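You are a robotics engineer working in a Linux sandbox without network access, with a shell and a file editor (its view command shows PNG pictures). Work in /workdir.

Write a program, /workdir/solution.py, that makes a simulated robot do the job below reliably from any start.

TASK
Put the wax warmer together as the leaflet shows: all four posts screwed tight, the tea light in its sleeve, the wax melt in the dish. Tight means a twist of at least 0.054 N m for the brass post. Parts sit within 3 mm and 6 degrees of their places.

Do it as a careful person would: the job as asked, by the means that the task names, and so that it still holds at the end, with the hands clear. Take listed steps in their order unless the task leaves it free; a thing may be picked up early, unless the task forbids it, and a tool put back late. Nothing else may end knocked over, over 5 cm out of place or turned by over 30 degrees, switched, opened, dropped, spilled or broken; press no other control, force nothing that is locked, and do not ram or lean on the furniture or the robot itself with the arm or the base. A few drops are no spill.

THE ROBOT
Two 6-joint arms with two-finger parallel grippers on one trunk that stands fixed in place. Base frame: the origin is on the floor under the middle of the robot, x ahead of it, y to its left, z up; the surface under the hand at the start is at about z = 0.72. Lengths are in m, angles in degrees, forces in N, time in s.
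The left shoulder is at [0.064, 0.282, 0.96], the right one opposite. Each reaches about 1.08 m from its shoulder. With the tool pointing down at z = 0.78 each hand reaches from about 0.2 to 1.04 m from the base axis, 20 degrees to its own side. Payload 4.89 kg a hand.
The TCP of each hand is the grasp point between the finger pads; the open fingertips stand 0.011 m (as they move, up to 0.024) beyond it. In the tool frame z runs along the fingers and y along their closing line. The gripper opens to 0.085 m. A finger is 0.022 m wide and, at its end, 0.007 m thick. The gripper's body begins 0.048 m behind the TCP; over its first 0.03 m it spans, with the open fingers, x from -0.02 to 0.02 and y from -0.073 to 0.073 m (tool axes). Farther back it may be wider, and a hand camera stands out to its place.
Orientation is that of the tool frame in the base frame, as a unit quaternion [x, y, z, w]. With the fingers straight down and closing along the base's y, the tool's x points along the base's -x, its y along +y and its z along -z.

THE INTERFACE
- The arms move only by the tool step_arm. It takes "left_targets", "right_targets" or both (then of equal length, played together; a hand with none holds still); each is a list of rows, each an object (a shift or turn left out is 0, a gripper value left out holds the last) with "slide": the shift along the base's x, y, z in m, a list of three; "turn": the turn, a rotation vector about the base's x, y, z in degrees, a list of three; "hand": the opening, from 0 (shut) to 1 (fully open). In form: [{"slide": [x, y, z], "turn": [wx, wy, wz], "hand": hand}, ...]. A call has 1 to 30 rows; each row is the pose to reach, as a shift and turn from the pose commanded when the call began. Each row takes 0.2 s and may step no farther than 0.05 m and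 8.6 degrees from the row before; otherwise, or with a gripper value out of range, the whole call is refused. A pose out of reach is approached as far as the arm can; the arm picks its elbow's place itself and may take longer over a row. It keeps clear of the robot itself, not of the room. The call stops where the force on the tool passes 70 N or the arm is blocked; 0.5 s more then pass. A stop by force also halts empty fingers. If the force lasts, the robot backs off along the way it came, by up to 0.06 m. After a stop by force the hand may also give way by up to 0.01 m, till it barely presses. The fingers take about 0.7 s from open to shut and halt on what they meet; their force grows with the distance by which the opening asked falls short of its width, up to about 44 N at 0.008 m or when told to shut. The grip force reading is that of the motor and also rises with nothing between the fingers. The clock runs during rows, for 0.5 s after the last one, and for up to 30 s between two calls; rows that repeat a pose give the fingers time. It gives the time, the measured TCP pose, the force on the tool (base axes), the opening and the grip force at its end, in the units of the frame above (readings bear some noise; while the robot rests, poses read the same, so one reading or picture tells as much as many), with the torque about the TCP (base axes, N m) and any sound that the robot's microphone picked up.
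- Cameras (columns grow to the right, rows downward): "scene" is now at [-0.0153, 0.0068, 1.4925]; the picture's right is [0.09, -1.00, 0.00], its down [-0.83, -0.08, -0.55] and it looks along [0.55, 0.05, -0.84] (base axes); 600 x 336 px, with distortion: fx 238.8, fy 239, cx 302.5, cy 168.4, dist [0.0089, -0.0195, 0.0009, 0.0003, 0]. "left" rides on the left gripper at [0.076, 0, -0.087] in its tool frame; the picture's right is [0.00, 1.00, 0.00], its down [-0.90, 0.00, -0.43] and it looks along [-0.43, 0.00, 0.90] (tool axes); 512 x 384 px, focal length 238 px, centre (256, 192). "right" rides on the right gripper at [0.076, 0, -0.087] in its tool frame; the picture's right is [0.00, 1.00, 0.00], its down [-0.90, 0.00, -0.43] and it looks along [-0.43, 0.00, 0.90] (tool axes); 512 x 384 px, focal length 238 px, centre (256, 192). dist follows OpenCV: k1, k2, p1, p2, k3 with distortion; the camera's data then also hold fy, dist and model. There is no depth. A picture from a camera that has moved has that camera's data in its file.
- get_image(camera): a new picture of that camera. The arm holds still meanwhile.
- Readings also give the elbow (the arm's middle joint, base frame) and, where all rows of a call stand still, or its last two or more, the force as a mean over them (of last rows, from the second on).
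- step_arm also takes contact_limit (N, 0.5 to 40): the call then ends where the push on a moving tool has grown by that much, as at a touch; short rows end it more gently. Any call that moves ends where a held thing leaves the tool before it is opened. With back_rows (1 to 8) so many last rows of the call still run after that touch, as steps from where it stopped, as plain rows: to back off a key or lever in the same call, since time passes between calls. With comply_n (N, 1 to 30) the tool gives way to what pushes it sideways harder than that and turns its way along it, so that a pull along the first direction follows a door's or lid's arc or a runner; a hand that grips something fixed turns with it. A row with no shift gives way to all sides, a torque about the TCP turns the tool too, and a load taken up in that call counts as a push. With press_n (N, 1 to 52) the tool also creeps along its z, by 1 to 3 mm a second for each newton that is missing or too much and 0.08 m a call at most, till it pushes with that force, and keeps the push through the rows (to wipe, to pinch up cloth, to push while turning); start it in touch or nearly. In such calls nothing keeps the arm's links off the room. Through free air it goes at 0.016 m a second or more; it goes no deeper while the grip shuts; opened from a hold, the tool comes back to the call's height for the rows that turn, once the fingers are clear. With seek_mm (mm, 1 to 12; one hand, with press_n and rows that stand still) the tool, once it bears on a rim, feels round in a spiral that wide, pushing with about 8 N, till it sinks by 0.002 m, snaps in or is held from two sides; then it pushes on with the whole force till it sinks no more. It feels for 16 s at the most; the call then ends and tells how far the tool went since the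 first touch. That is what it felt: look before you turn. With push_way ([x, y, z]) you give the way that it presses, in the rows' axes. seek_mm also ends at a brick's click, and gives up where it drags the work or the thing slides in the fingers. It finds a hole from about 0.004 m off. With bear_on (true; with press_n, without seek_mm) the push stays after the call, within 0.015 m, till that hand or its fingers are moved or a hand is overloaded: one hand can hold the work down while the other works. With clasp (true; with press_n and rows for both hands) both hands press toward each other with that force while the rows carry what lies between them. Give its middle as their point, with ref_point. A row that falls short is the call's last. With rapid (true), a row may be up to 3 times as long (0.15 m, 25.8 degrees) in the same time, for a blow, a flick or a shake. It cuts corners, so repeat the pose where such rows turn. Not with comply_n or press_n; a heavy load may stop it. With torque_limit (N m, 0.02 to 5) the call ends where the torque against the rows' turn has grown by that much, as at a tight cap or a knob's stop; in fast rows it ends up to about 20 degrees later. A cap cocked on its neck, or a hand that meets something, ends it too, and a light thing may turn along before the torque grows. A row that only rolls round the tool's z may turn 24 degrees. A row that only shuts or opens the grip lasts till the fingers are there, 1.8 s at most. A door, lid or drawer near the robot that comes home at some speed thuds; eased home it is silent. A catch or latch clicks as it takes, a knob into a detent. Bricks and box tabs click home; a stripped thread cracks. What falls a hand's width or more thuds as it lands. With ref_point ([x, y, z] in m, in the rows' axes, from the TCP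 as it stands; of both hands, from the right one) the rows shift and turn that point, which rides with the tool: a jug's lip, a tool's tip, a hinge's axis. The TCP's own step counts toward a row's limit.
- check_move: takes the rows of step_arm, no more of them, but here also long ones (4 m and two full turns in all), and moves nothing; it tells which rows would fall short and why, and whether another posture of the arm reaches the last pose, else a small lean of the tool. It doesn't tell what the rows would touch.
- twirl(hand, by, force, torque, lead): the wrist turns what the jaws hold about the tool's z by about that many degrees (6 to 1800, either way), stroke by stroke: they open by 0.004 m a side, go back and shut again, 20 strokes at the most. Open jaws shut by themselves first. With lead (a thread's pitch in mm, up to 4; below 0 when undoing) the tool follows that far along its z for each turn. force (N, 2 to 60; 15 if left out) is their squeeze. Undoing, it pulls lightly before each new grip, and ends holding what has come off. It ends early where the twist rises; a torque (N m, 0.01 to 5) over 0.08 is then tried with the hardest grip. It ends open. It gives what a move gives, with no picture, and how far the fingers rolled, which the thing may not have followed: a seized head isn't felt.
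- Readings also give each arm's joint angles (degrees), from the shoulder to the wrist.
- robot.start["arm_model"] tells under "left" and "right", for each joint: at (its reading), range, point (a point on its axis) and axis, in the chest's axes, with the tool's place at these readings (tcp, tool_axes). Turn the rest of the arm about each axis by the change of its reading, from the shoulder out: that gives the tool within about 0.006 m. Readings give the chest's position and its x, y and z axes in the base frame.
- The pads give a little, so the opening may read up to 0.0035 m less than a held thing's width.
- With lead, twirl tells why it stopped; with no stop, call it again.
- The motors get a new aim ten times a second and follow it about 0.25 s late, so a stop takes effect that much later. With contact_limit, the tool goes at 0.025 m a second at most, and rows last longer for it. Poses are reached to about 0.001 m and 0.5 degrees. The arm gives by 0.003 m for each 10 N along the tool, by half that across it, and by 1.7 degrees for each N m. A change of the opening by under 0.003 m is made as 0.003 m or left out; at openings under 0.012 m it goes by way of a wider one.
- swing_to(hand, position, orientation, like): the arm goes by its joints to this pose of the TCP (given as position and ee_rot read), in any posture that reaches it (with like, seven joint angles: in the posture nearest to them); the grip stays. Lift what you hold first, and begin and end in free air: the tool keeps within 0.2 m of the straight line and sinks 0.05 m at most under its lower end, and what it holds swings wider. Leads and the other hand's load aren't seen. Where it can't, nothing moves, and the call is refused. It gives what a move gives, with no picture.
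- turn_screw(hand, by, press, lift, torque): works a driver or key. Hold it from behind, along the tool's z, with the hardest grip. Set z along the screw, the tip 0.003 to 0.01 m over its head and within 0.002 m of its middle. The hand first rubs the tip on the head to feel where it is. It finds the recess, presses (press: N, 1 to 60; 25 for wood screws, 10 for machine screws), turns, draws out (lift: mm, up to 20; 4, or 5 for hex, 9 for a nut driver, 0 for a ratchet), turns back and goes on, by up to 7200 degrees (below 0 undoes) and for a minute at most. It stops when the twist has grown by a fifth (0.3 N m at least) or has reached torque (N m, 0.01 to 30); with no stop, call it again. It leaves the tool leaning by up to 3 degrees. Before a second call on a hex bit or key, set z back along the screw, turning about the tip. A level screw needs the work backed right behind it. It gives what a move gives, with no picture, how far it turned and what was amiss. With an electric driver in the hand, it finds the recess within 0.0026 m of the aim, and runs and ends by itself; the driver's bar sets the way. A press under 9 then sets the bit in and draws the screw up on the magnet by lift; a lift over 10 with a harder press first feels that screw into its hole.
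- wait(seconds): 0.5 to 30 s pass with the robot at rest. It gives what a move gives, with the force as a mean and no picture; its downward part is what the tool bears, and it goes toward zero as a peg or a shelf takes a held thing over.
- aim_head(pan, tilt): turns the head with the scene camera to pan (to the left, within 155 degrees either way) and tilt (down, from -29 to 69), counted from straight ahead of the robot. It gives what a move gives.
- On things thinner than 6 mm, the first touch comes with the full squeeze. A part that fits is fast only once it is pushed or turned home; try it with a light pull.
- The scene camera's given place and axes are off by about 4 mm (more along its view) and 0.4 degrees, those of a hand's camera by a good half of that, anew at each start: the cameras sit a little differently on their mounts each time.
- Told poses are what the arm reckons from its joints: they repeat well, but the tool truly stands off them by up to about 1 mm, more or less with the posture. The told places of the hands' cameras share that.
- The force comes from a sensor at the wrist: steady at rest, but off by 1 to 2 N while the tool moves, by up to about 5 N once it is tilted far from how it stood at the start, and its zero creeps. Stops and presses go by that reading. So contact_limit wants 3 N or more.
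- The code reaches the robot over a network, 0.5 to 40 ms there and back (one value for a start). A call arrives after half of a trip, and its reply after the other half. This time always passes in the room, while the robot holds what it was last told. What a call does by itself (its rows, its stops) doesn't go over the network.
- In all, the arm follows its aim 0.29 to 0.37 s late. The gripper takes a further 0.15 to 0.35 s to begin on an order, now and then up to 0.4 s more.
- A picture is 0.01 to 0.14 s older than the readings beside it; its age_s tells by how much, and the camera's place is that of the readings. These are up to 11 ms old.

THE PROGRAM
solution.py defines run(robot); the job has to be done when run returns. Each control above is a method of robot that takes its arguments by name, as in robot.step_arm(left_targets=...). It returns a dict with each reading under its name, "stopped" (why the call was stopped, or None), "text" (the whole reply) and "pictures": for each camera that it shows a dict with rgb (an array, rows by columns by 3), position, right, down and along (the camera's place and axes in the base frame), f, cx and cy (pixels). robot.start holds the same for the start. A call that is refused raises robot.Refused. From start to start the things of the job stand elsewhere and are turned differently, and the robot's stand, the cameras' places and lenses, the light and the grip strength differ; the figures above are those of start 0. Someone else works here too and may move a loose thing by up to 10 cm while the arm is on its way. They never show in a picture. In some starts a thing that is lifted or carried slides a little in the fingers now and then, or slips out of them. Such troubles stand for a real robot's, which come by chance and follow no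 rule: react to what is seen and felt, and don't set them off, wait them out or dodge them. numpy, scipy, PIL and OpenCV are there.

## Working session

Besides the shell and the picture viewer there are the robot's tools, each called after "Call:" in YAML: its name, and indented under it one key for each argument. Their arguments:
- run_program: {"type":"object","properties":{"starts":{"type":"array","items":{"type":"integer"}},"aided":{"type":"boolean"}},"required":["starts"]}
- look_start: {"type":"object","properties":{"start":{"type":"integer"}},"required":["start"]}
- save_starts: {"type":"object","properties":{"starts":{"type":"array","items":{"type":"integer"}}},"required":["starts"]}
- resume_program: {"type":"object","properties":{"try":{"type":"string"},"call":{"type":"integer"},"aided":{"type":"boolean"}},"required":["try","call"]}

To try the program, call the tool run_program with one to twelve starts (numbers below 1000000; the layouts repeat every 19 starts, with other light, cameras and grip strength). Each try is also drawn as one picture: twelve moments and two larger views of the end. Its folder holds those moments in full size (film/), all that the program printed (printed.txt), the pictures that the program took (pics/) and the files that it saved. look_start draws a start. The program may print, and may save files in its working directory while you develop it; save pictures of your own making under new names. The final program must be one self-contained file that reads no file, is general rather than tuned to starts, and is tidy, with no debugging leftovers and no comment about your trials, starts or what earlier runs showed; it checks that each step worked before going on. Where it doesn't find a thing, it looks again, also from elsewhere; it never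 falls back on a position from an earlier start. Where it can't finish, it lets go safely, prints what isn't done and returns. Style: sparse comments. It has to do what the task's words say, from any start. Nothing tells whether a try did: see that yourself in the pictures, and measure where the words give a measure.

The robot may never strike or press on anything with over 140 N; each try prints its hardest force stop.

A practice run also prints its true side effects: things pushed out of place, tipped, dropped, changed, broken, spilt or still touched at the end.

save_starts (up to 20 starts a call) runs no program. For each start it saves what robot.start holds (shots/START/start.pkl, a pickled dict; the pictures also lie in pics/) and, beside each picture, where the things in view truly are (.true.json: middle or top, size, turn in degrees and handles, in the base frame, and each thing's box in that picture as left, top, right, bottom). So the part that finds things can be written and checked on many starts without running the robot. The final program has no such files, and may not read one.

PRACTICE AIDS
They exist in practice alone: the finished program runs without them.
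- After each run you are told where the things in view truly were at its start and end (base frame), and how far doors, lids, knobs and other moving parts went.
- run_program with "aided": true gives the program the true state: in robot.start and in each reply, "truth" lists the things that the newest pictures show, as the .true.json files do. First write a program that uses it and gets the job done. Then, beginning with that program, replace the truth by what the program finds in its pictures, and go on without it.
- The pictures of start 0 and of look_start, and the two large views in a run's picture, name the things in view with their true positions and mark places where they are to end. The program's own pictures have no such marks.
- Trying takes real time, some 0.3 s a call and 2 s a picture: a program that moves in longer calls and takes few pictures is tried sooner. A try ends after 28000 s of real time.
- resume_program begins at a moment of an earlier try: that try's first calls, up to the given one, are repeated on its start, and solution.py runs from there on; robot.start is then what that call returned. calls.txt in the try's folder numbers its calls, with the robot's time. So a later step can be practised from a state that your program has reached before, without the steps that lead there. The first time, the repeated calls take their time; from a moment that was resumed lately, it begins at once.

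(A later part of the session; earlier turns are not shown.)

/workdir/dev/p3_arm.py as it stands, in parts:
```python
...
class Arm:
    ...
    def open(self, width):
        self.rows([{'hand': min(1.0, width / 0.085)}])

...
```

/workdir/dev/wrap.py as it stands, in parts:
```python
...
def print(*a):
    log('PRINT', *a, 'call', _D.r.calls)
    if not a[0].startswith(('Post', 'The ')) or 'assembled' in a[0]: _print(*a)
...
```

Call:
run_program:
  starts: [247,248,249,250,251,252,253,254,255,256]

```text
start 247: the program ran to its end; ended at 860 s after 481 calls; force stops 0; side effects: none; picture: runs/051_start247/film.png
truly, at the start (base frame, m): warmer base middle [0.434, 0.095, 0.733], turned -151.0 degrees; tea light middle [0.506, 0.206, 0.728], turned -92.0 degrees; amber glass sleeve middle [0.428, 0.34, 0.743], turned 150.0 degrees; top ring middle [0.433, -0.129, 0.727], turned 106.0 degrees; melt dish middle [0.465, -0.252, 0.732], turned 168.0 degrees; wax melt middle [0.554, -0.022, 0.73], turned -80.0 degrees; brass post middle [0.59, 0.337, 0.769], turned -90.0 degrees; brass post middle [0.59, 0.289, 0.769], turned -90.0 degrees; brass post middle [0.59, 0.241, 0.769], turned -90.0 degrees; brass post middle [0.59, 0.193, 0.769], turned -90.0 degrees; address label middle [0.568, -0.415, 0.795], turned -90.0 degrees; wax warmer leaflet middle [0.724, 0.145, 0.848], turned -94.0 degrees; label feeder middle [0.606, -0.415, 0.757], turned -90.0 degrees; cedar candle tin middle [0.46, -0.41, 0.741], turned -90.0 degrees; wax melt box middle [0.375, -0.335, 0.736], turned -88.0 degrees
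truly, at the end (base frame, m): warmer base middle [0.436, 0.095, 0.733], turned -151.0 degrees; tea light middle [0.436, 0.095, 0.748], turned -68.0 degrees; amber glass sleeve middle [0.437, 0.095, 0.763], turned 126.0 degrees; top ring middle [0.437, 0.095, 0.82], turned 119.0 degrees; melt dish middle [0.436, 0.095, 0.831], turned -96.0 degrees; wax melt middle [0.436, 0.096, 0.843], turned -56.0 degrees; brass post middle [0.397, 0.106, 0.778], turned -129.0 degrees; brass post middle [0.447, 0.134, 0.778], turned -171.0 degrees; brass post middle [0.425, 0.057, 0.778], turned -124.0 degrees; brass post middle [0.474, 0.084, 0.778], turned -104.0 degrees; wax warmer leaflet middle [0.724, 0.145, 0.848], turned -94.0 degrees
Post 1 is tight: it bore 0.092 N m.
Post 2 is tight: it bore 0.092 N m.
Post 3 is tight: it bore 0.092 N m.
Post 4 is tight: it bore 0.092 N m.
The tea light is in its place, 1.8 mm off.
The sleeve is in its place, 0.9 mm off.
The top ring is in its place, 0.7 mm off.
Trouble: stopped in row 15 (right hand): the held thing left the tool; the commanded pose is now the measured one.
The dish is in its place, 0.3 mm off.
The wax melt is in its place, 0.7 mm off.
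The wax warmer is assembled.

start 248: the program ran to its end; ended at 836 s after 458 calls; force stops 0; side effects: none; picture: runs/051_start248/film.png
truly, at the start (base frame, m): warmer base middle [0.42, -0.085, 0.733], turned -175.0 degrees; tea light middle [0.561, 0.176, 0.728], turned -86.0 degrees; amber glass sleeve middle [0.485, 0.036, 0.743], turned -173.0 degrees; top ring middle [0.566, -0.082, 0.727], turned -180.0 degrees; melt dish middle [0.53, -0.289, 0.732], turned 72.0 degrees; wax melt middle [0.473, 0.122, 0.73], turned -96.0 degrees; brass post middle [0.64, 0.337, 0.769], turned -90.0 degrees; brass post middle [0.64, 0.289, 0.769], turned -90.0 degrees; brass post middle [0.64, 0.241, 0.769], turned -90.0 degrees; brass post middle [0.64, 0.193, 0.769], turned -90.0 degrees; address label middle [0.618, -0.415, 0.795], turned -90.0 degrees; label feeder middle [0.656, -0.415, 0.757], turned -90.0 degrees; cedar candle tin middle [0.51, -0.41, 0.741], turned -90.0 degrees; wax melt box middle [0.425, -0.335, 0.736], turned -88.0 degrees; fig candle tin middle [0.51, -0.5, 0.741], turned -90.0 degrees; tea light box middle [0.41, -0.47, 0.738], turned -88.0 degrees
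truly, at the end (base frame, m): warmer base middle [0.421, -0.082, 0.733], turned -176.0 degrees; tea light middle [0.42, -0.083, 0.748], turned -107.0 degrees; amber glass sleeve middle [0.42, -0.082, 0.763], turned 171.0 degrees; top ring middle [0.42, -0.083, 0.82], turned -176.0 degrees; melt dish middle [0.42, -0.083, 0.831], turned 121.0 degrees; wax melt middle [0.42, -0.083, 0.843], turned -120.0 degrees; brass post middle [0.447, -0.052, 0.778], turned 100.0 degrees; brass post middle [0.395, -0.113, 0.778], turned -116.0 degrees; brass post middle [0.39, -0.056, 0.778], turned -135.0 degrees; brass post middle [0.451, -0.109, 0.778], turned -106.0 degrees; wax melt box middle [0.425, -0.335, 0.736], turned -88.0 degrees; cedar candle tin middle [0.51, -0.41, 0.741], turned -90.0 degrees; address label middle [0.618, -0.415, 0.795], turned -90.0 degrees; wax warmer leaflet middle [0.79, 0.108, 0.848], turned -88.0 degrees
Post 1 is tight: it bore 0.092 N m.
Post 2 is tight: it bore 0.092 N m.
Post 3 is tight: it bore 0.092 N m.
Post 4 is tight: it bore 0.092 N m.
The tea light is in its place, 1.8 mm off.
The sleeve is in its place, 0.6 mm off.
The top ring is in its place, 0.3 mm off.
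The dish is in its place, 0.7 mm off.
The wax melt is in its place, 0.6 mm off.
The wax warmer is assembled.

start 249: the program ran to its end; ended at 846 s after 467 calls; force stops 0; side effects: none; picture: runs/051_start249/film.png
truly, at the start (base frame, m): warmer base middle [0.508, 0.001, 0.733], turned 40.0 degrees; tea light middle [0.54, 0.275, 0.728], turned -169.0 degrees; amber glass sleeve middle [0.529, 0.175, 0.743], turned -169.0 degrees; top ring middle [0.566, -0.228, 0.727], turned 110.0 degrees; melt dish middle [0.421, -0.125, 0.732], turned -96.0 degrees; wax melt middle [0.588, -0.126, 0.73], turned 177.0 degrees; brass post middle [0.64, 0.287, 0.769], turned -90.0 degrees; brass post middle [0.64, 0.239, 0.769], turned -90.0 degrees; brass post middle [0.64, 0.191, 0.769], turned -90.0 degrees; brass post middle [0.64, 0.143, 0.769], turned -90.0 degrees; wax melt box middle [0.425, -0.385, 0.736], turned -88.0 degrees; address label middle [0.618, -0.465, 0.795], turned -90.0 degrees; cedar candle tin middle [0.51, -0.46, 0.741], turned -90.0 degrees; wax warmer leaflet middle [0.795, 0.016, 0.848], turned -90.0 degrees; label feeder middle [0.656, -0.465, 0.757], turned -90.0 degrees; tea light box middle [0.41, -0.52, 0.738], turned -88.0 degrees
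truly, at the end (base frame, m): warmer base middle [0.509, 0.003, 0.733], turned 39.0 degrees; tea light middle [0.509, 0.002, 0.748], turned 180.0 degrees; amber glass sleeve middle [0.509, 0.003, 0.763], turned -160.0 degrees; top ring middle [0.509, 0.002, 0.82], turned 129.0 degrees; melt dish middle [0.509, 0.002, 0.831], turned -78.0 degrees; wax melt middle [0.509, 0.002, 0.843], turned -139.0 degrees; brass post middle [0.469, 0.007, 0.778], turned -130.0 degrees; brass post middle [0.513, 0.042, 0.778], turned -161.0 degrees; brass post middle [0.505, -0.037, 0.778], turned -120.0 degrees; brass post middle [0.549, -0.001, 0.778], turned -111.0 degrees; wax warmer leaflet middle [0.795, 0.016, 0.848], turned -90.0 degrees
Post 1 is tight: it bore 0.092 N m.
Post 2 is tight: it bore 0.092 N m.
Post 3 is tight: it bore 0.092 N m.
Post 4 is tight: it bore 0.092 N m.
The tea light is in its place, 1.4 mm off.
The sleeve is in its place, 0.5 mm off.
The top ring is in its place, 0.6 mm off.
The dish is in its place, 0.8 mm off.
The wax melt is in its place, 0.3 mm off.
The wax warmer is assembled.

start 250: the program ran to its end; ended at 893 s after 484 calls; force stops 0; side effects: none; picture: runs/051_start250/film.png
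truly, at the start (base frame, m): warmer base middle [0.475, 0.048, 0.733], turned 87.0 degrees; tea light middle [0.588, 0.142, 0.728], turned 49.0 degrees; amber glass sleeve middle [0.749, 0.313, 0.743], turned -121.0 degrees; top ring middle [0.516, -0.155, 0.727], turned 19.0 degrees; melt dish middle [0.598, 0.039, 0.732], turned 49.0 degrees; wax melt middle [0.367, -0.155, 0.73], turned 6.0 degrees; brass post middle [0.64, 0.287, 0.769], turned -90.0 degrees; brass post middle [0.64, 0.239, 0.769], turned -90.0 degrees; brass post middle [0.64, 0.191, 0.769], turned -90.0 degrees; brass post middle [0.64, 0.143, 0.769], turned -90.0 degrees; wax warmer leaflet middle [0.797, 0.015, 0.848], turned -91.0 degrees; wax melt box middle [0.425, -0.385, 0.736], turned -88.0 degrees; pigment jar middle [0.58, 0.653, 0.884], turned -90.0 degrees
truly, at the end (base frame, m): warmer base middle [0.477, 0.048, 0.733], turned 86.0 degrees; tea light middle [0.477, 0.048, 0.748], turned 40.0 degrees; amber glass sleeve middle [0.477, 0.048, 0.763], turned -145.0 degrees; top ring middle [0.477, 0.048, 0.82], turned -5.0 degrees; melt dish middle [0.478, 0.047, 0.831], turned 0.0 degrees; wax melt middle [0.477, 0.048, 0.843], turned -19.0 degrees; brass post middle [0.447, 0.022, 0.778], turned -95.0 degrees; brass post middle [0.451, 0.078, 0.778], turned -124.0 degrees; brass post middle [0.503, 0.018, 0.778], turned -74.0 degrees; brass post middle [0.508, 0.074, 0.778], turned -109.0 degrees; wax warmer leaflet middle [0.797, 0.015, 0.848], turned -91.0 degrees
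Post 1 is tight: it bore 0.092 N m.
Post 2 is tight: it bore 0.092 N m.
Post 3 is tight: it bore 0.092 N m.
Post 4 is tight: it bore 0.092 N m.
The tea light is in its place, 1.4 mm off.
The sleeve is in its place, 0.5 mm off.
The top ring is in its place, 0.5 mm off.
The dish is in its place, 0.8 mm off.
The wax melt is in its place, 0.2 mm off.
The wax warmer is assembled.

start 251: the program ran to its end; ended at 981 s after 533 calls; force stops 0; side effects: none; picture: runs/051_start251/film.png
truly, at the start (base frame, m): warmer base middle [0.431, -0.014, 0.733], turned -118.0 degrees; tea light middle [0.373, 0.099, 0.728], turned -35.0 degrees; amber glass sleeve middle [0.485, 0.11, 0.743], turned 72.0 degrees; top ring middle [0.485, -0.179, 0.727], turned 58.0 degrees; melt dish middle [0.334, -0.172, 0.732], turned -82.0 degrees; wax melt middle [0.599, -0.231, 0.73], turned -15.0 degrees; brass post middle [0.59, 0.287, 0.769], turned -90.0 degrees; brass post middle [0.59, 0.239, 0.769], turned -90.0 degrees; brass post middle [0.59, 0.191, 0.769], turned -90.0 degrees; brass post middle [0.59, 0.143, 0.769], turned -90.0 degrees; address label middle [0.568, -0.465, 0.795], turned -90.0 degrees; wax warmer leaflet middle [0.752, 0.03, 0.848], turned -89.0 degrees; label feeder middle [0.606, -0.465, 0.757], turned -90.0 degrees; cedar candle tin middle [0.46, -0.46, 0.741], turned -90.0 degrees; wax melt box middle [0.375, -0.385, 0.736], turned -88.0 degrees
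truly, at the end (base frame, m): warmer base middle [0.432, -0.019, 0.733], turned -116.0 degrees; tea light middle [0.431, -0.019, 0.748], turned -47.0 degrees; amber glass sleeve middle [0.433, -0.019, 0.763], turned 119.0 degrees; top ring middle [0.433, -0.019, 0.82], turned 64.0 degrees; melt dish middle [0.433, -0.019, 0.831], turned -39.0 degrees; wax melt middle [0.432, -0.018, 0.843], turned -47.0 degrees; brass post middle [0.394, -0.032, 0.778], turned -111.0 degrees; brass post middle [0.419, 0.019, 0.778], turned -136.0 degrees; brass post middle [0.445, -0.057, 0.778], turned -22.0 degrees; brass post middle [0.47, -0.006, 0.778], turned -112.0 degrees; wax warmer leaflet middle [0.752, 0.03, 0.848], turned -89.0 degrees; wax melt box middle [0.375, -0.385, 0.736], turned -88.0 degrees
Post 1 is tight: it bore 0.092 N m.
Trouble: the post met something over its seat.
Post 2 is tight: it bore 0.092 N m.
Post 3 is tight: it bore 0.092 N m.
Post 4 is tight: it bore 0.092 N m.
The tea light is in its place, 1.6 mm off.
The sleeve is in its place, 0.6 mm off.
The top ring is in its place, 0.8 mm off.
The dish is in its place, 0.5 mm off.
The wax melt is in its place, 0.8 mm off.
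The wax warmer is assembled.

start 252: the program ran to its end; ended at 910 s after 486 calls; force stops 0; side effects: none; picture: runs/051_start252/film.png
truly, at the start (base frame, m): warmer base middle [0.449, 0.075, 0.733], turned 104.0 degrees; tea light middle [0.472, 0.299, 0.728], turned -153.0 degrees; amber glass sleeve middle [0.422, 0.198, 0.743], turned -75.0 degrees; top ring middle [0.528, -0.252, 0.727], turned 174.0 degrees; melt dish middle [0.521, -0.061, 0.732], turned 162.0 degrees; wax melt middle [0.4, -0.143, 0.73], turned -102.0 degrees; brass post middle [0.64, 0.287, 0.769], turned -90.0 degrees; brass post middle [0.64, 0.239, 0.769], turned -90.0 degrees; brass post middle [0.64, 0.191, 0.769], turned -90.0 degrees; brass post middle [0.64, 0.143, 0.769], turned -90.0 degrees; wax warmer leaflet middle [0.793, -0.006, 0.848], turned -92.0 degrees; address label middle [0.618, -0.465, 0.795], turned -90.0 degrees; pigment jar middle [0.58, 0.653, 0.884], turned -90.0 degrees; wax melt box middle [0.425, -0.385, 0.736], turned -88.0 degrees; label feeder middle [0.656, -0.465, 0.757], turned -90.0 degrees; knobbed pot lid middle [0.53, 0.6, 1.286], turned -15.0 degrees
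truly, at the end (base frame, m): warmer base middle [0.451, 0.075, 0.733], turned 102.0 degrees; tea light middle [0.451, 0.076, 0.748], turned 168.0 degrees; amber glass sleeve middle [0.451, 0.076, 0.763], turned -19.0 degrees; top ring middle [0.451, 0.075, 0.82], turned -168.0 degrees; melt dish middle [0.451, 0.074, 0.831], turned -177.0 degrees; wax melt middle [0.451, 0.074, 0.843], turned -110.0 degrees; brass post middle [0.417, 0.097, 0.778], turned -148.0 degrees; brass post middle [0.473, 0.109, 0.778], turned 172.0 degrees; brass post middle [0.429, 0.042, 0.778], turned -144.0 degrees; brass post middle [0.484, 0.053, 0.778], turned -113.0 degrees; wax warmer leaflet middle [0.793, -0.006, 0.848], turned -92.0 degrees
Post 1 is tight: it bore 0.092 N m.
Post 2 is tight: it bore 0.092 N m.
Post 3 is tight: it bore 0.092 N m.
Post 4 is tight: it bore 0.092 N m.
The tea light is in its place, 0.9 mm off.
The sleeve is in its place, 0.8 mm off.
Trouble: stopped in row 5 (right hand): the held thing left the tool; the commanded pose is now the measured one.
The top ring is in its place, 0.4 mm off.
The dish is in its place, 0.2 mm off.
The wax melt is in its place, 1.0 mm off.
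The wax warmer is assembled.

start 253: the program ran to its end; ended at 1112 s after 608 calls; force stops 0; side effects: none; picture: runs/051_start253/film.png
truly, at the start (base frame, m): warmer base middle [0.588, 0.067, 0.733], turned -41.0 degrees; tea light middle [0.511, 0.344, 0.728], turned 36.0 degrees; amber glass sleeve middle [0.502, 0.203, 0.743], turned -41.0 degrees; top ring middle [0.555, -0.139, 0.727], turned -84.0 degrees; melt dish middle [0.432, -0.009, 0.732], turned 163.0 degrees; wax melt middle [0.428, -0.111, 0.73], turned -50.0 degrees; brass post middle [0.64, 0.337, 0.769], turned -90.0 degrees; brass post middle [0.64, 0.289, 0.769], turned -90.0 degrees; brass post middle [0.64, 0.241, 0.769], turned -90.0 degrees; brass post middle [0.64, 0.193, 0.769], turned -90.0 degrees; wax warmer leaflet middle [0.797, 0.08, 0.848], turned -89.0 degrees; address label middle [0.618, -0.415, 0.795], turned -90.0 degrees; label feeder middle [0.656, -0.415, 0.757], turned -90.0 degrees; wax melt box middle [0.425, -0.335, 0.736], turned -88.0 degrees; cedar candle tin middle [0.51, -0.41, 0.741], turned -90.0 degrees
truly, at the end (base frame, m): warmer base middle [0.588, 0.067, 0.733], turned -41.0 degrees; tea light middle [0.588, 0.067, 0.748], turned 40.0 degrees; amber glass sleeve middle [0.589, 0.067, 0.763], turned -22.0 degrees; top ring middle [0.589, 0.068, 0.82], turned -41.0 degrees; melt dish middle [0.589, 0.067, 0.831], turned -178.0 degrees; wax melt middle [0.589, 0.068, 0.843], turned -20.0 degrees; brass post middle [0.549, 0.064, 0.778], turned -126.0 degrees; brass post middle [0.585, 0.107, 0.778], turned -112.0 degrees; brass post middle [0.591, 0.027, 0.778], turned -111.0 degrees; brass post middle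 [0.628, 0.07, 0.778], turned -106.0 degrees; wax warmer leaflet middle [0.797, 0.08, 0.848], turned -89.0 degrees
Post 1 is tight: it bore 0.092 N m.
Post 2 is tight: it bore 0.092 N m.
Trouble: the fingers did not close on the post.
Trouble: the fingers did not close on the post.
Post 3 is tight: it bore 0.092 N m.
Post 4 is tight: it bore 0.092 N m.
The tea light is in its place, 1.3 mm off.
The sleeve is in its place, 0.4 mm off.
The top ring is in its place, 0.8 mm off.
The dish is in its place, 0.6 mm off.
The wax melt is in its place, 0.3 mm off.
The wax warmer is assembled.

start 254: the program ran to its end; ended at 917 s after 466 calls; force stops 0; side effects: none; picture: runs/051_start254/film.png
truly, at the start (base frame, m): warmer base middle [0.563, 0.121, 0.733], turned -28.0 degrees; tea light middle [0.609, 0.265, 0.728], turned 42.0 degrees; amber glass sleeve middle [0.689, 0.177, 0.743], turned 117.0 degrees; top ring middle [0.703, -0.058, 0.727], turned -77.0 degrees; melt dish middle [0.585, -0.163, 0.732], turned -48.0 degrees; wax melt middle [0.682, -0.157, 0.73], turned 77.0 degrees; brass post middle [0.79, 0.287, 0.769], turned -90.0 degrees; brass post middle [0.79, 0.239, 0.769], turned -90.0 degrees; brass post middle [0.79, 0.191, 0.769], turned -90.0 degrees; brass post middle [0.79, 0.143, 0.769], turned -90.0 degrees; wax melt box middle [0.575, -0.385, 0.736], turned -88.0 degrees; brown apron middle [0.48, 0.679, 0.74], its own corners [[0.461, 0.911, 0.435], [0.474, 0.445, 0.435], [0.499, 0.429, 0.494], [0.496, 0.936, 0.491]], 7% lying open; knobbed pot lid middle [0.68, 0.6, 1.286], turned -15.0 degrees; cedar candle tin middle [0.66, -0.46, 0.741], turned -90.0 degrees; pigment jar middle [0.73, 0.653, 0.884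], turned -90.0 degrees
truly, at the end (base frame, m): warmer base middle [0.562, 0.123, 0.733], turned -29.0 degrees; tea light middle [0.562, 0.123, 0.748], turned 13.0 degrees; amber glass sleeve middle [0.563, 0.123, 0.763], turned 105.0 degrees; top ring middle [0.563, 0.123, 0.82], turned -29.0 degrees; melt dish middle [0.562, 0.123, 0.831], turned 3.0 degrees; wax melt middle [0.562, 0.123, 0.843], turned 127.0 degrees; brass post middle [0.524, 0.112, 0.778], turned -87.0 degrees; brass post middle [0.552, 0.161, 0.778], turned -140.0 degrees; brass post middle [0.573, 0.084, 0.778], turned -92.0 degrees; brass post middle [0.601, 0.133, 0.778], turned -98.0 degrees
Post 1 is tight: it bore 0.092 N m.
Post 2 is tight: it bore 0.092 N m.
Post 3 is tight: it bore 0.092 N m.
Post 4 is tight: it bore 0.092 N m.
The tea light is in its place, 1.0 mm off.
The sleeve is in its place, 0.4 mm off.
The top ring is in its place, 0.7 mm off.
The dish is in its place, 0.8 mm off.
The wax melt is in its place, 0.2 mm off.
The wax warmer is assembled.

start 255: the program ran to its end; ended at 885 s after 456 calls; force stops 0; side effects: none; picture: runs/051_start255/film.png
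truly, at the start (base frame, m): warmer base middle [0.519, -0.181, 0.733], turned 149.0 degrees; tea light middle [0.5, 0.337, 0.728], turned -146.0 degrees; amber glass sleeve middle [0.677, -0.04, 0.743], turned -55.0 degrees; top ring middle [0.672, -0.185, 0.727], turned -91.0 degrees; melt dish middle [0.557, 0.067, 0.732], turned 94.0 degrees; wax melt middle [0.598, -0.072, 0.73], turned 91.0 degrees; brass post middle [0.69, 0.337, 0.769], turned -90.0 degrees; brass post middle [0.69, 0.289, 0.769], turned -90.0 degrees; brass post middle [0.69, 0.241, 0.769], turned -90.0 degrees; brass post middle [0.69, 0.193, 0.769], turned -90.0 degrees; address label middle [0.668, -0.415, 0.795], turned -90.0 degrees; label feeder middle [0.706, -0.415, 0.757], turned -90.0 degrees; cedar candle tin middle [0.56, -0.41, 0.741], turned -90.0 degrees; wax melt box middle [0.475, -0.335, 0.736], turned -88.0 degrees; fig candle tin middle [0.56, -0.5, 0.741], turned -90.0 degrees; wax warmer leaflet middle [0.846, 0.065, 0.848], turned -90.0 degrees
truly, at the end (base frame, m): warmer base middle [0.521, -0.18, 0.733], turned 147.0 degrees; tea light middle [0.521, -0.18, 0.748], turned -149.0 degrees; amber glass sleeve middle [0.521, -0.18, 0.763], turned -29.0 degrees; top ring middle [0.52, -0.181, 0.82], turned -33.0 degrees; melt dish middle [0.52, -0.181, 0.831], turned 122.0 degrees; wax melt middle [0.52, -0.181, 0.843], turned 53.0 degrees; brass post middle [0.482, -0.189, 0.778], turned -113.0 degrees; brass post middle [0.512, -0.141, 0.778], turned -143.0 degrees; brass post middle [0.529, -0.219, 0.778], turned -102.0 degrees; brass post middle [0.56, -0.172, 0.778], turned -113.0 degrees; wax melt box middle [0.475, -0.335, 0.736], turned -88.0 degrees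; cedar candle tin middle [0.56, -0.41, 0.741], turned -90.0 degrees; address label middle [0.668, -0.415, 0.795], turned -90.0 degrees; label feeder middle [0.706, -0.415, 0.757], turned -90.0 degrees; tea light box middle [0.46, -0.47, 0.738], turned -88.0 degrees; fig candle tin middle [0.56, -0.5, 0.741], turned -90.0 degrees
Post 1 is tight: it bore 0.092 N m.
Post 2 is tight: it bore 0.092 N m.
Post 3 is tight: it bore 0.092 N m.
Post 4 is tight: it bore 0.092 N m.
The tea light is in its place, 1.8 mm off.
The sleeve is in its place, 0.5 mm off.
The top ring is in its place, 0.8 mm off.
The dish is in its place, 1.0 mm off.
The wax melt is in its place, 0.3 mm off.
The wax warmer is assembled.

start 256: the program ran to its end; ended at 883 s after 482 calls; force stops 0; side effects: none; picture: runs/051_start256/film.png
truly, at the start (base frame, m): warmer base middle [0.578, -0.019, 0.733], turned 13.0 degrees; tea light middle [0.399, 0.306, 0.728], turned 31.0 degrees; amber glass sleeve middle [0.561, 0.165, 0.743], turned 163.0 degrees; top ring middle [0.589, -0.184, 0.727], turned 8.0 degrees; melt dish middle [0.392, -0.117, 0.732], turned 81.0 degrees; wax melt middle [0.451, -0.009, 0.73], turned -17.0 degrees; brass post middle [0.64, 0.287, 0.769], turned -90.0 degrees; brass post middle [0.64, 0.239, 0.769], turned -90.0 degrees; brass post middle [0.64, 0.191, 0.769], turned -90.0 degrees; brass post middle [0.64, 0.143, 0.769], turned -90.0 degrees; wax warmer leaflet middle [0.784, -0.003, 0.848], turned -86.0 degrees; wax melt box middle [0.425, -0.385, 0.736], turned -88.0 degrees; address label middle [0.618, -0.465, 0.795], turned -90.0 degrees; lid middle [0.58, 0.653, 0.929], turned -90.0 degrees
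truly, at the end (base frame, m): warmer base middle [0.578, -0.02, 0.733], turned 12.0 degrees; tea light middle [0.578, -0.02, 0.748], turned -11.0 degrees; amber glass sleeve middle [0.579, -0.02, 0.763], turned 160.0 degrees; top ring middle [0.579, -0.02, 0.82], turned 12.0 degrees; melt dish middle [0.578, -0.02, 0.831], turned 68.0 degrees; wax melt middle [0.578, -0.02, 0.843], turned -40.0 degrees; brass post middle [0.545, 0.002, 0.778], turned -148.0 degrees; brass post middle [0.6, 0.014, 0.778], turned 172.0 degrees; brass post middle [0.557, -0.054, 0.778], turned -135.0 degrees; brass post middle [0.612, -0.042, 0.778], turned -113.0 degrees; wax warmer leaflet middle [0.784, -0.003, 0.848], turned -86.0 degrees
Post 1 is tight: it bore 0.092 N m.
Post 2 is tight: it bore 0.092 N m.
Post 3 is tight: it bore 0.092 N m.
Post 4 is tight: it bore 0.092 N m.
The tea light is in its place, 1.5 mm off.
The sleeve is in its place, 1.0 mm off.
Trouble: the top ring has left the fingers.
The top ring is in its place, 0.5 mm off.
The dish is in its place, 0.6 mm off.
The wax melt is in its place, 0.2 mm off.
The wax warmer is assembled.
```

```bash
cd /workdir/runs/051_start253; python3 - <<'EOF'
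from PIL import Image, ImageDraw
import glob
fs=sorted(glob.glob('pics/*_right.png')); n=[int(f[5:8]) for f in fs]; print(n[8:40])
sel=[f for f,k in zip(fs,n) if k>170][:15]+fs[-1:]
W,H=300,225; im=Image.new('RGB',(4*W,4*H))
for k,f in enumerate(sel):
    p=Image.open(f).convert('RGB').resize((W,H)); ImageDraw.Draw(p).text((4,4),f[5:8],fill='yellow'); im.paste(p,(k%4*W,k//4*H))
im.save('/tmp/m253.png')
EOF
```

```text
[38, 54, 104, 119, 137, 182, 196, 214, 216, 218, 234, 237, 239, 241, 244, 247, 249, 253, 268, 309, 325, 327, 329, 331, 334, 336, 339, 345, 359, 374, 416, 427]
```

View /tmp/m253.png

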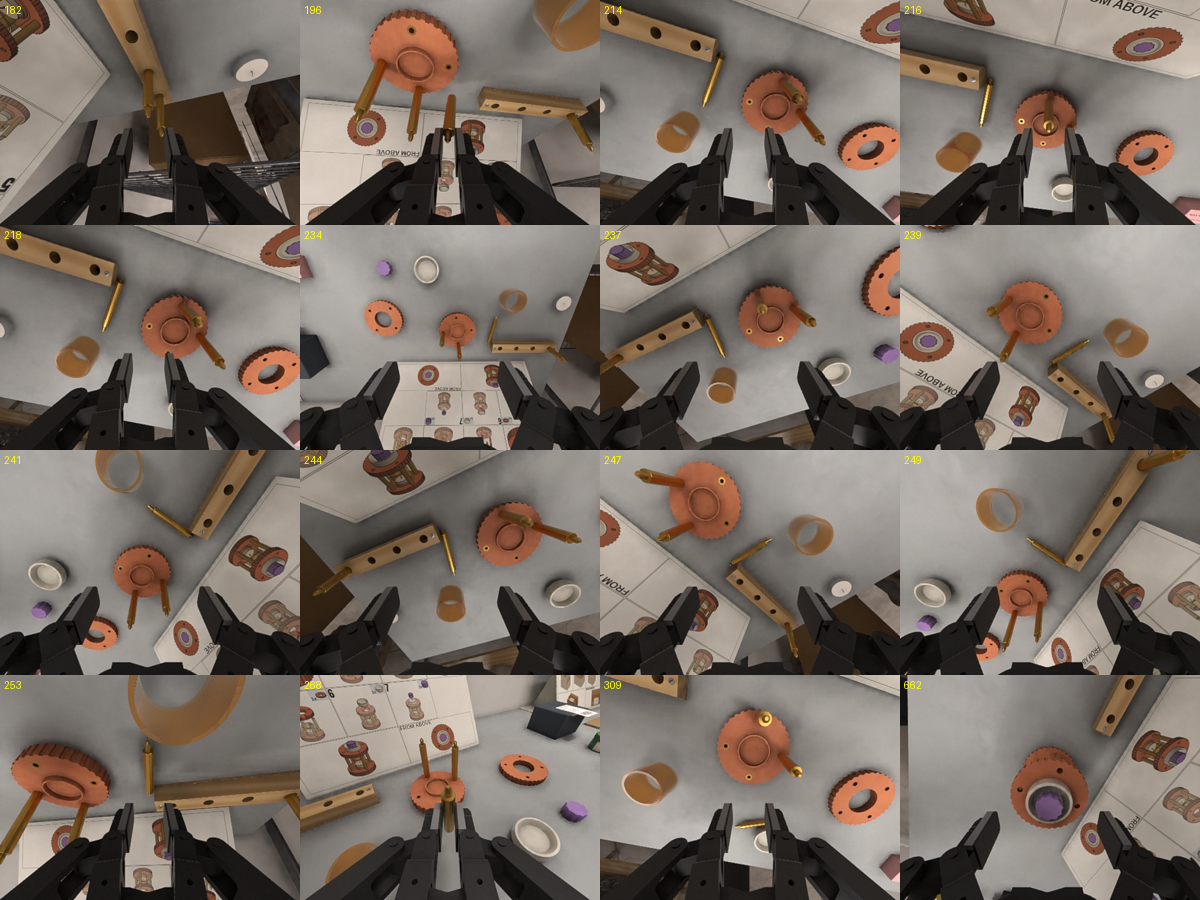

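```bash
cd /workdir; cp solution.py dev/final_v2.py; grep -n get_image runs/051_start253/calls.txt | sed -n '13,15p;25,27p' | cut -d: -f2 | tr '\n' ';'; echo; awk '$1>=158 && $1<=180' runs/051_start253/calls.txt | tr '\n' ';'; cat > solution.py <<'EOF'
def run(robot):
    s = robot.start
    print(s['right_position'], s['right_ee_rot'], s['right_ft_force'], s['right_gripper_width'])
    r = robot.get_image(camera='right')
    for t in r['truth']:
        if 'post' in t['name'] or 'base' in t['name']: print(t['name'], t['centre'], t.get('tilt'), t.get('yaw'))
EOF
```

```text
150 296.6 s get_image;163 315.5 s get_image;179 344.0 s get_image;215 418.5 s get_image;229 440.4 s get_image;267 509.5 s get_image;
158 308.9 s step_arm;159 310.2 s step_arm;160 312.0 s step_arm;161 312.0 s check_move;162 315.5 s step_arm;163 315.5 s get_image;164 317.3 s step_arm;165 318.6 s step_arm;166 319.8 s step_arm;167 321.1 s step_arm;168 322.1 s wait;169 324.1 s step_arm;170 325.4 s step_arm;171 326.6 s step_arm;172 327.9 s step_arm;173 329.2 s step_arm;174 333.2 s step_arm;175 334.5 s step_arm;176 336.3 s step_arm;177 341.8 s step_arm;178 344.0 s step_arm;179 344.0 s get_image;180 351.0 s step_arm;
```

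```bash
cd /workdir && cp dev/final_v2.py solution.py && cmp dev/final_v2.py solution.py && python3 -m py_compile solution.py && wc -l solution.py && ls && ls dev
```

```text
1546 solution.py
__pycache__
dev
dev_bak1
dev_bak2
dev_bak3
dev_bak4
dev_bak5
dev_bak6
pics
runs
shots
solution.py
start0
tab.py
a1.py
a2.py
base0.py
build.sh
d1.py
drop.py
e1.py
e2.py
e3.py
e4.py
e5.py
e6.py
e7.py
edit.py
ev.py
final_v1.py
final_v2.py
geo.py
hr.py
ins.py
last.sh
lib.py
m1.py
mc.py
mo.py
mont.py
old_p1.py
old_p2.py
old_p3.py
p1_core.py
p2_see.py
p3_arm.py
p4_bench.py
p5_job.py
park.py
pk.py
r219.py
r223.py
res.py
rk.py
rk2.py
rk3.py
s1.py
slide.py
tw.py
v5.py
wrap.py
```

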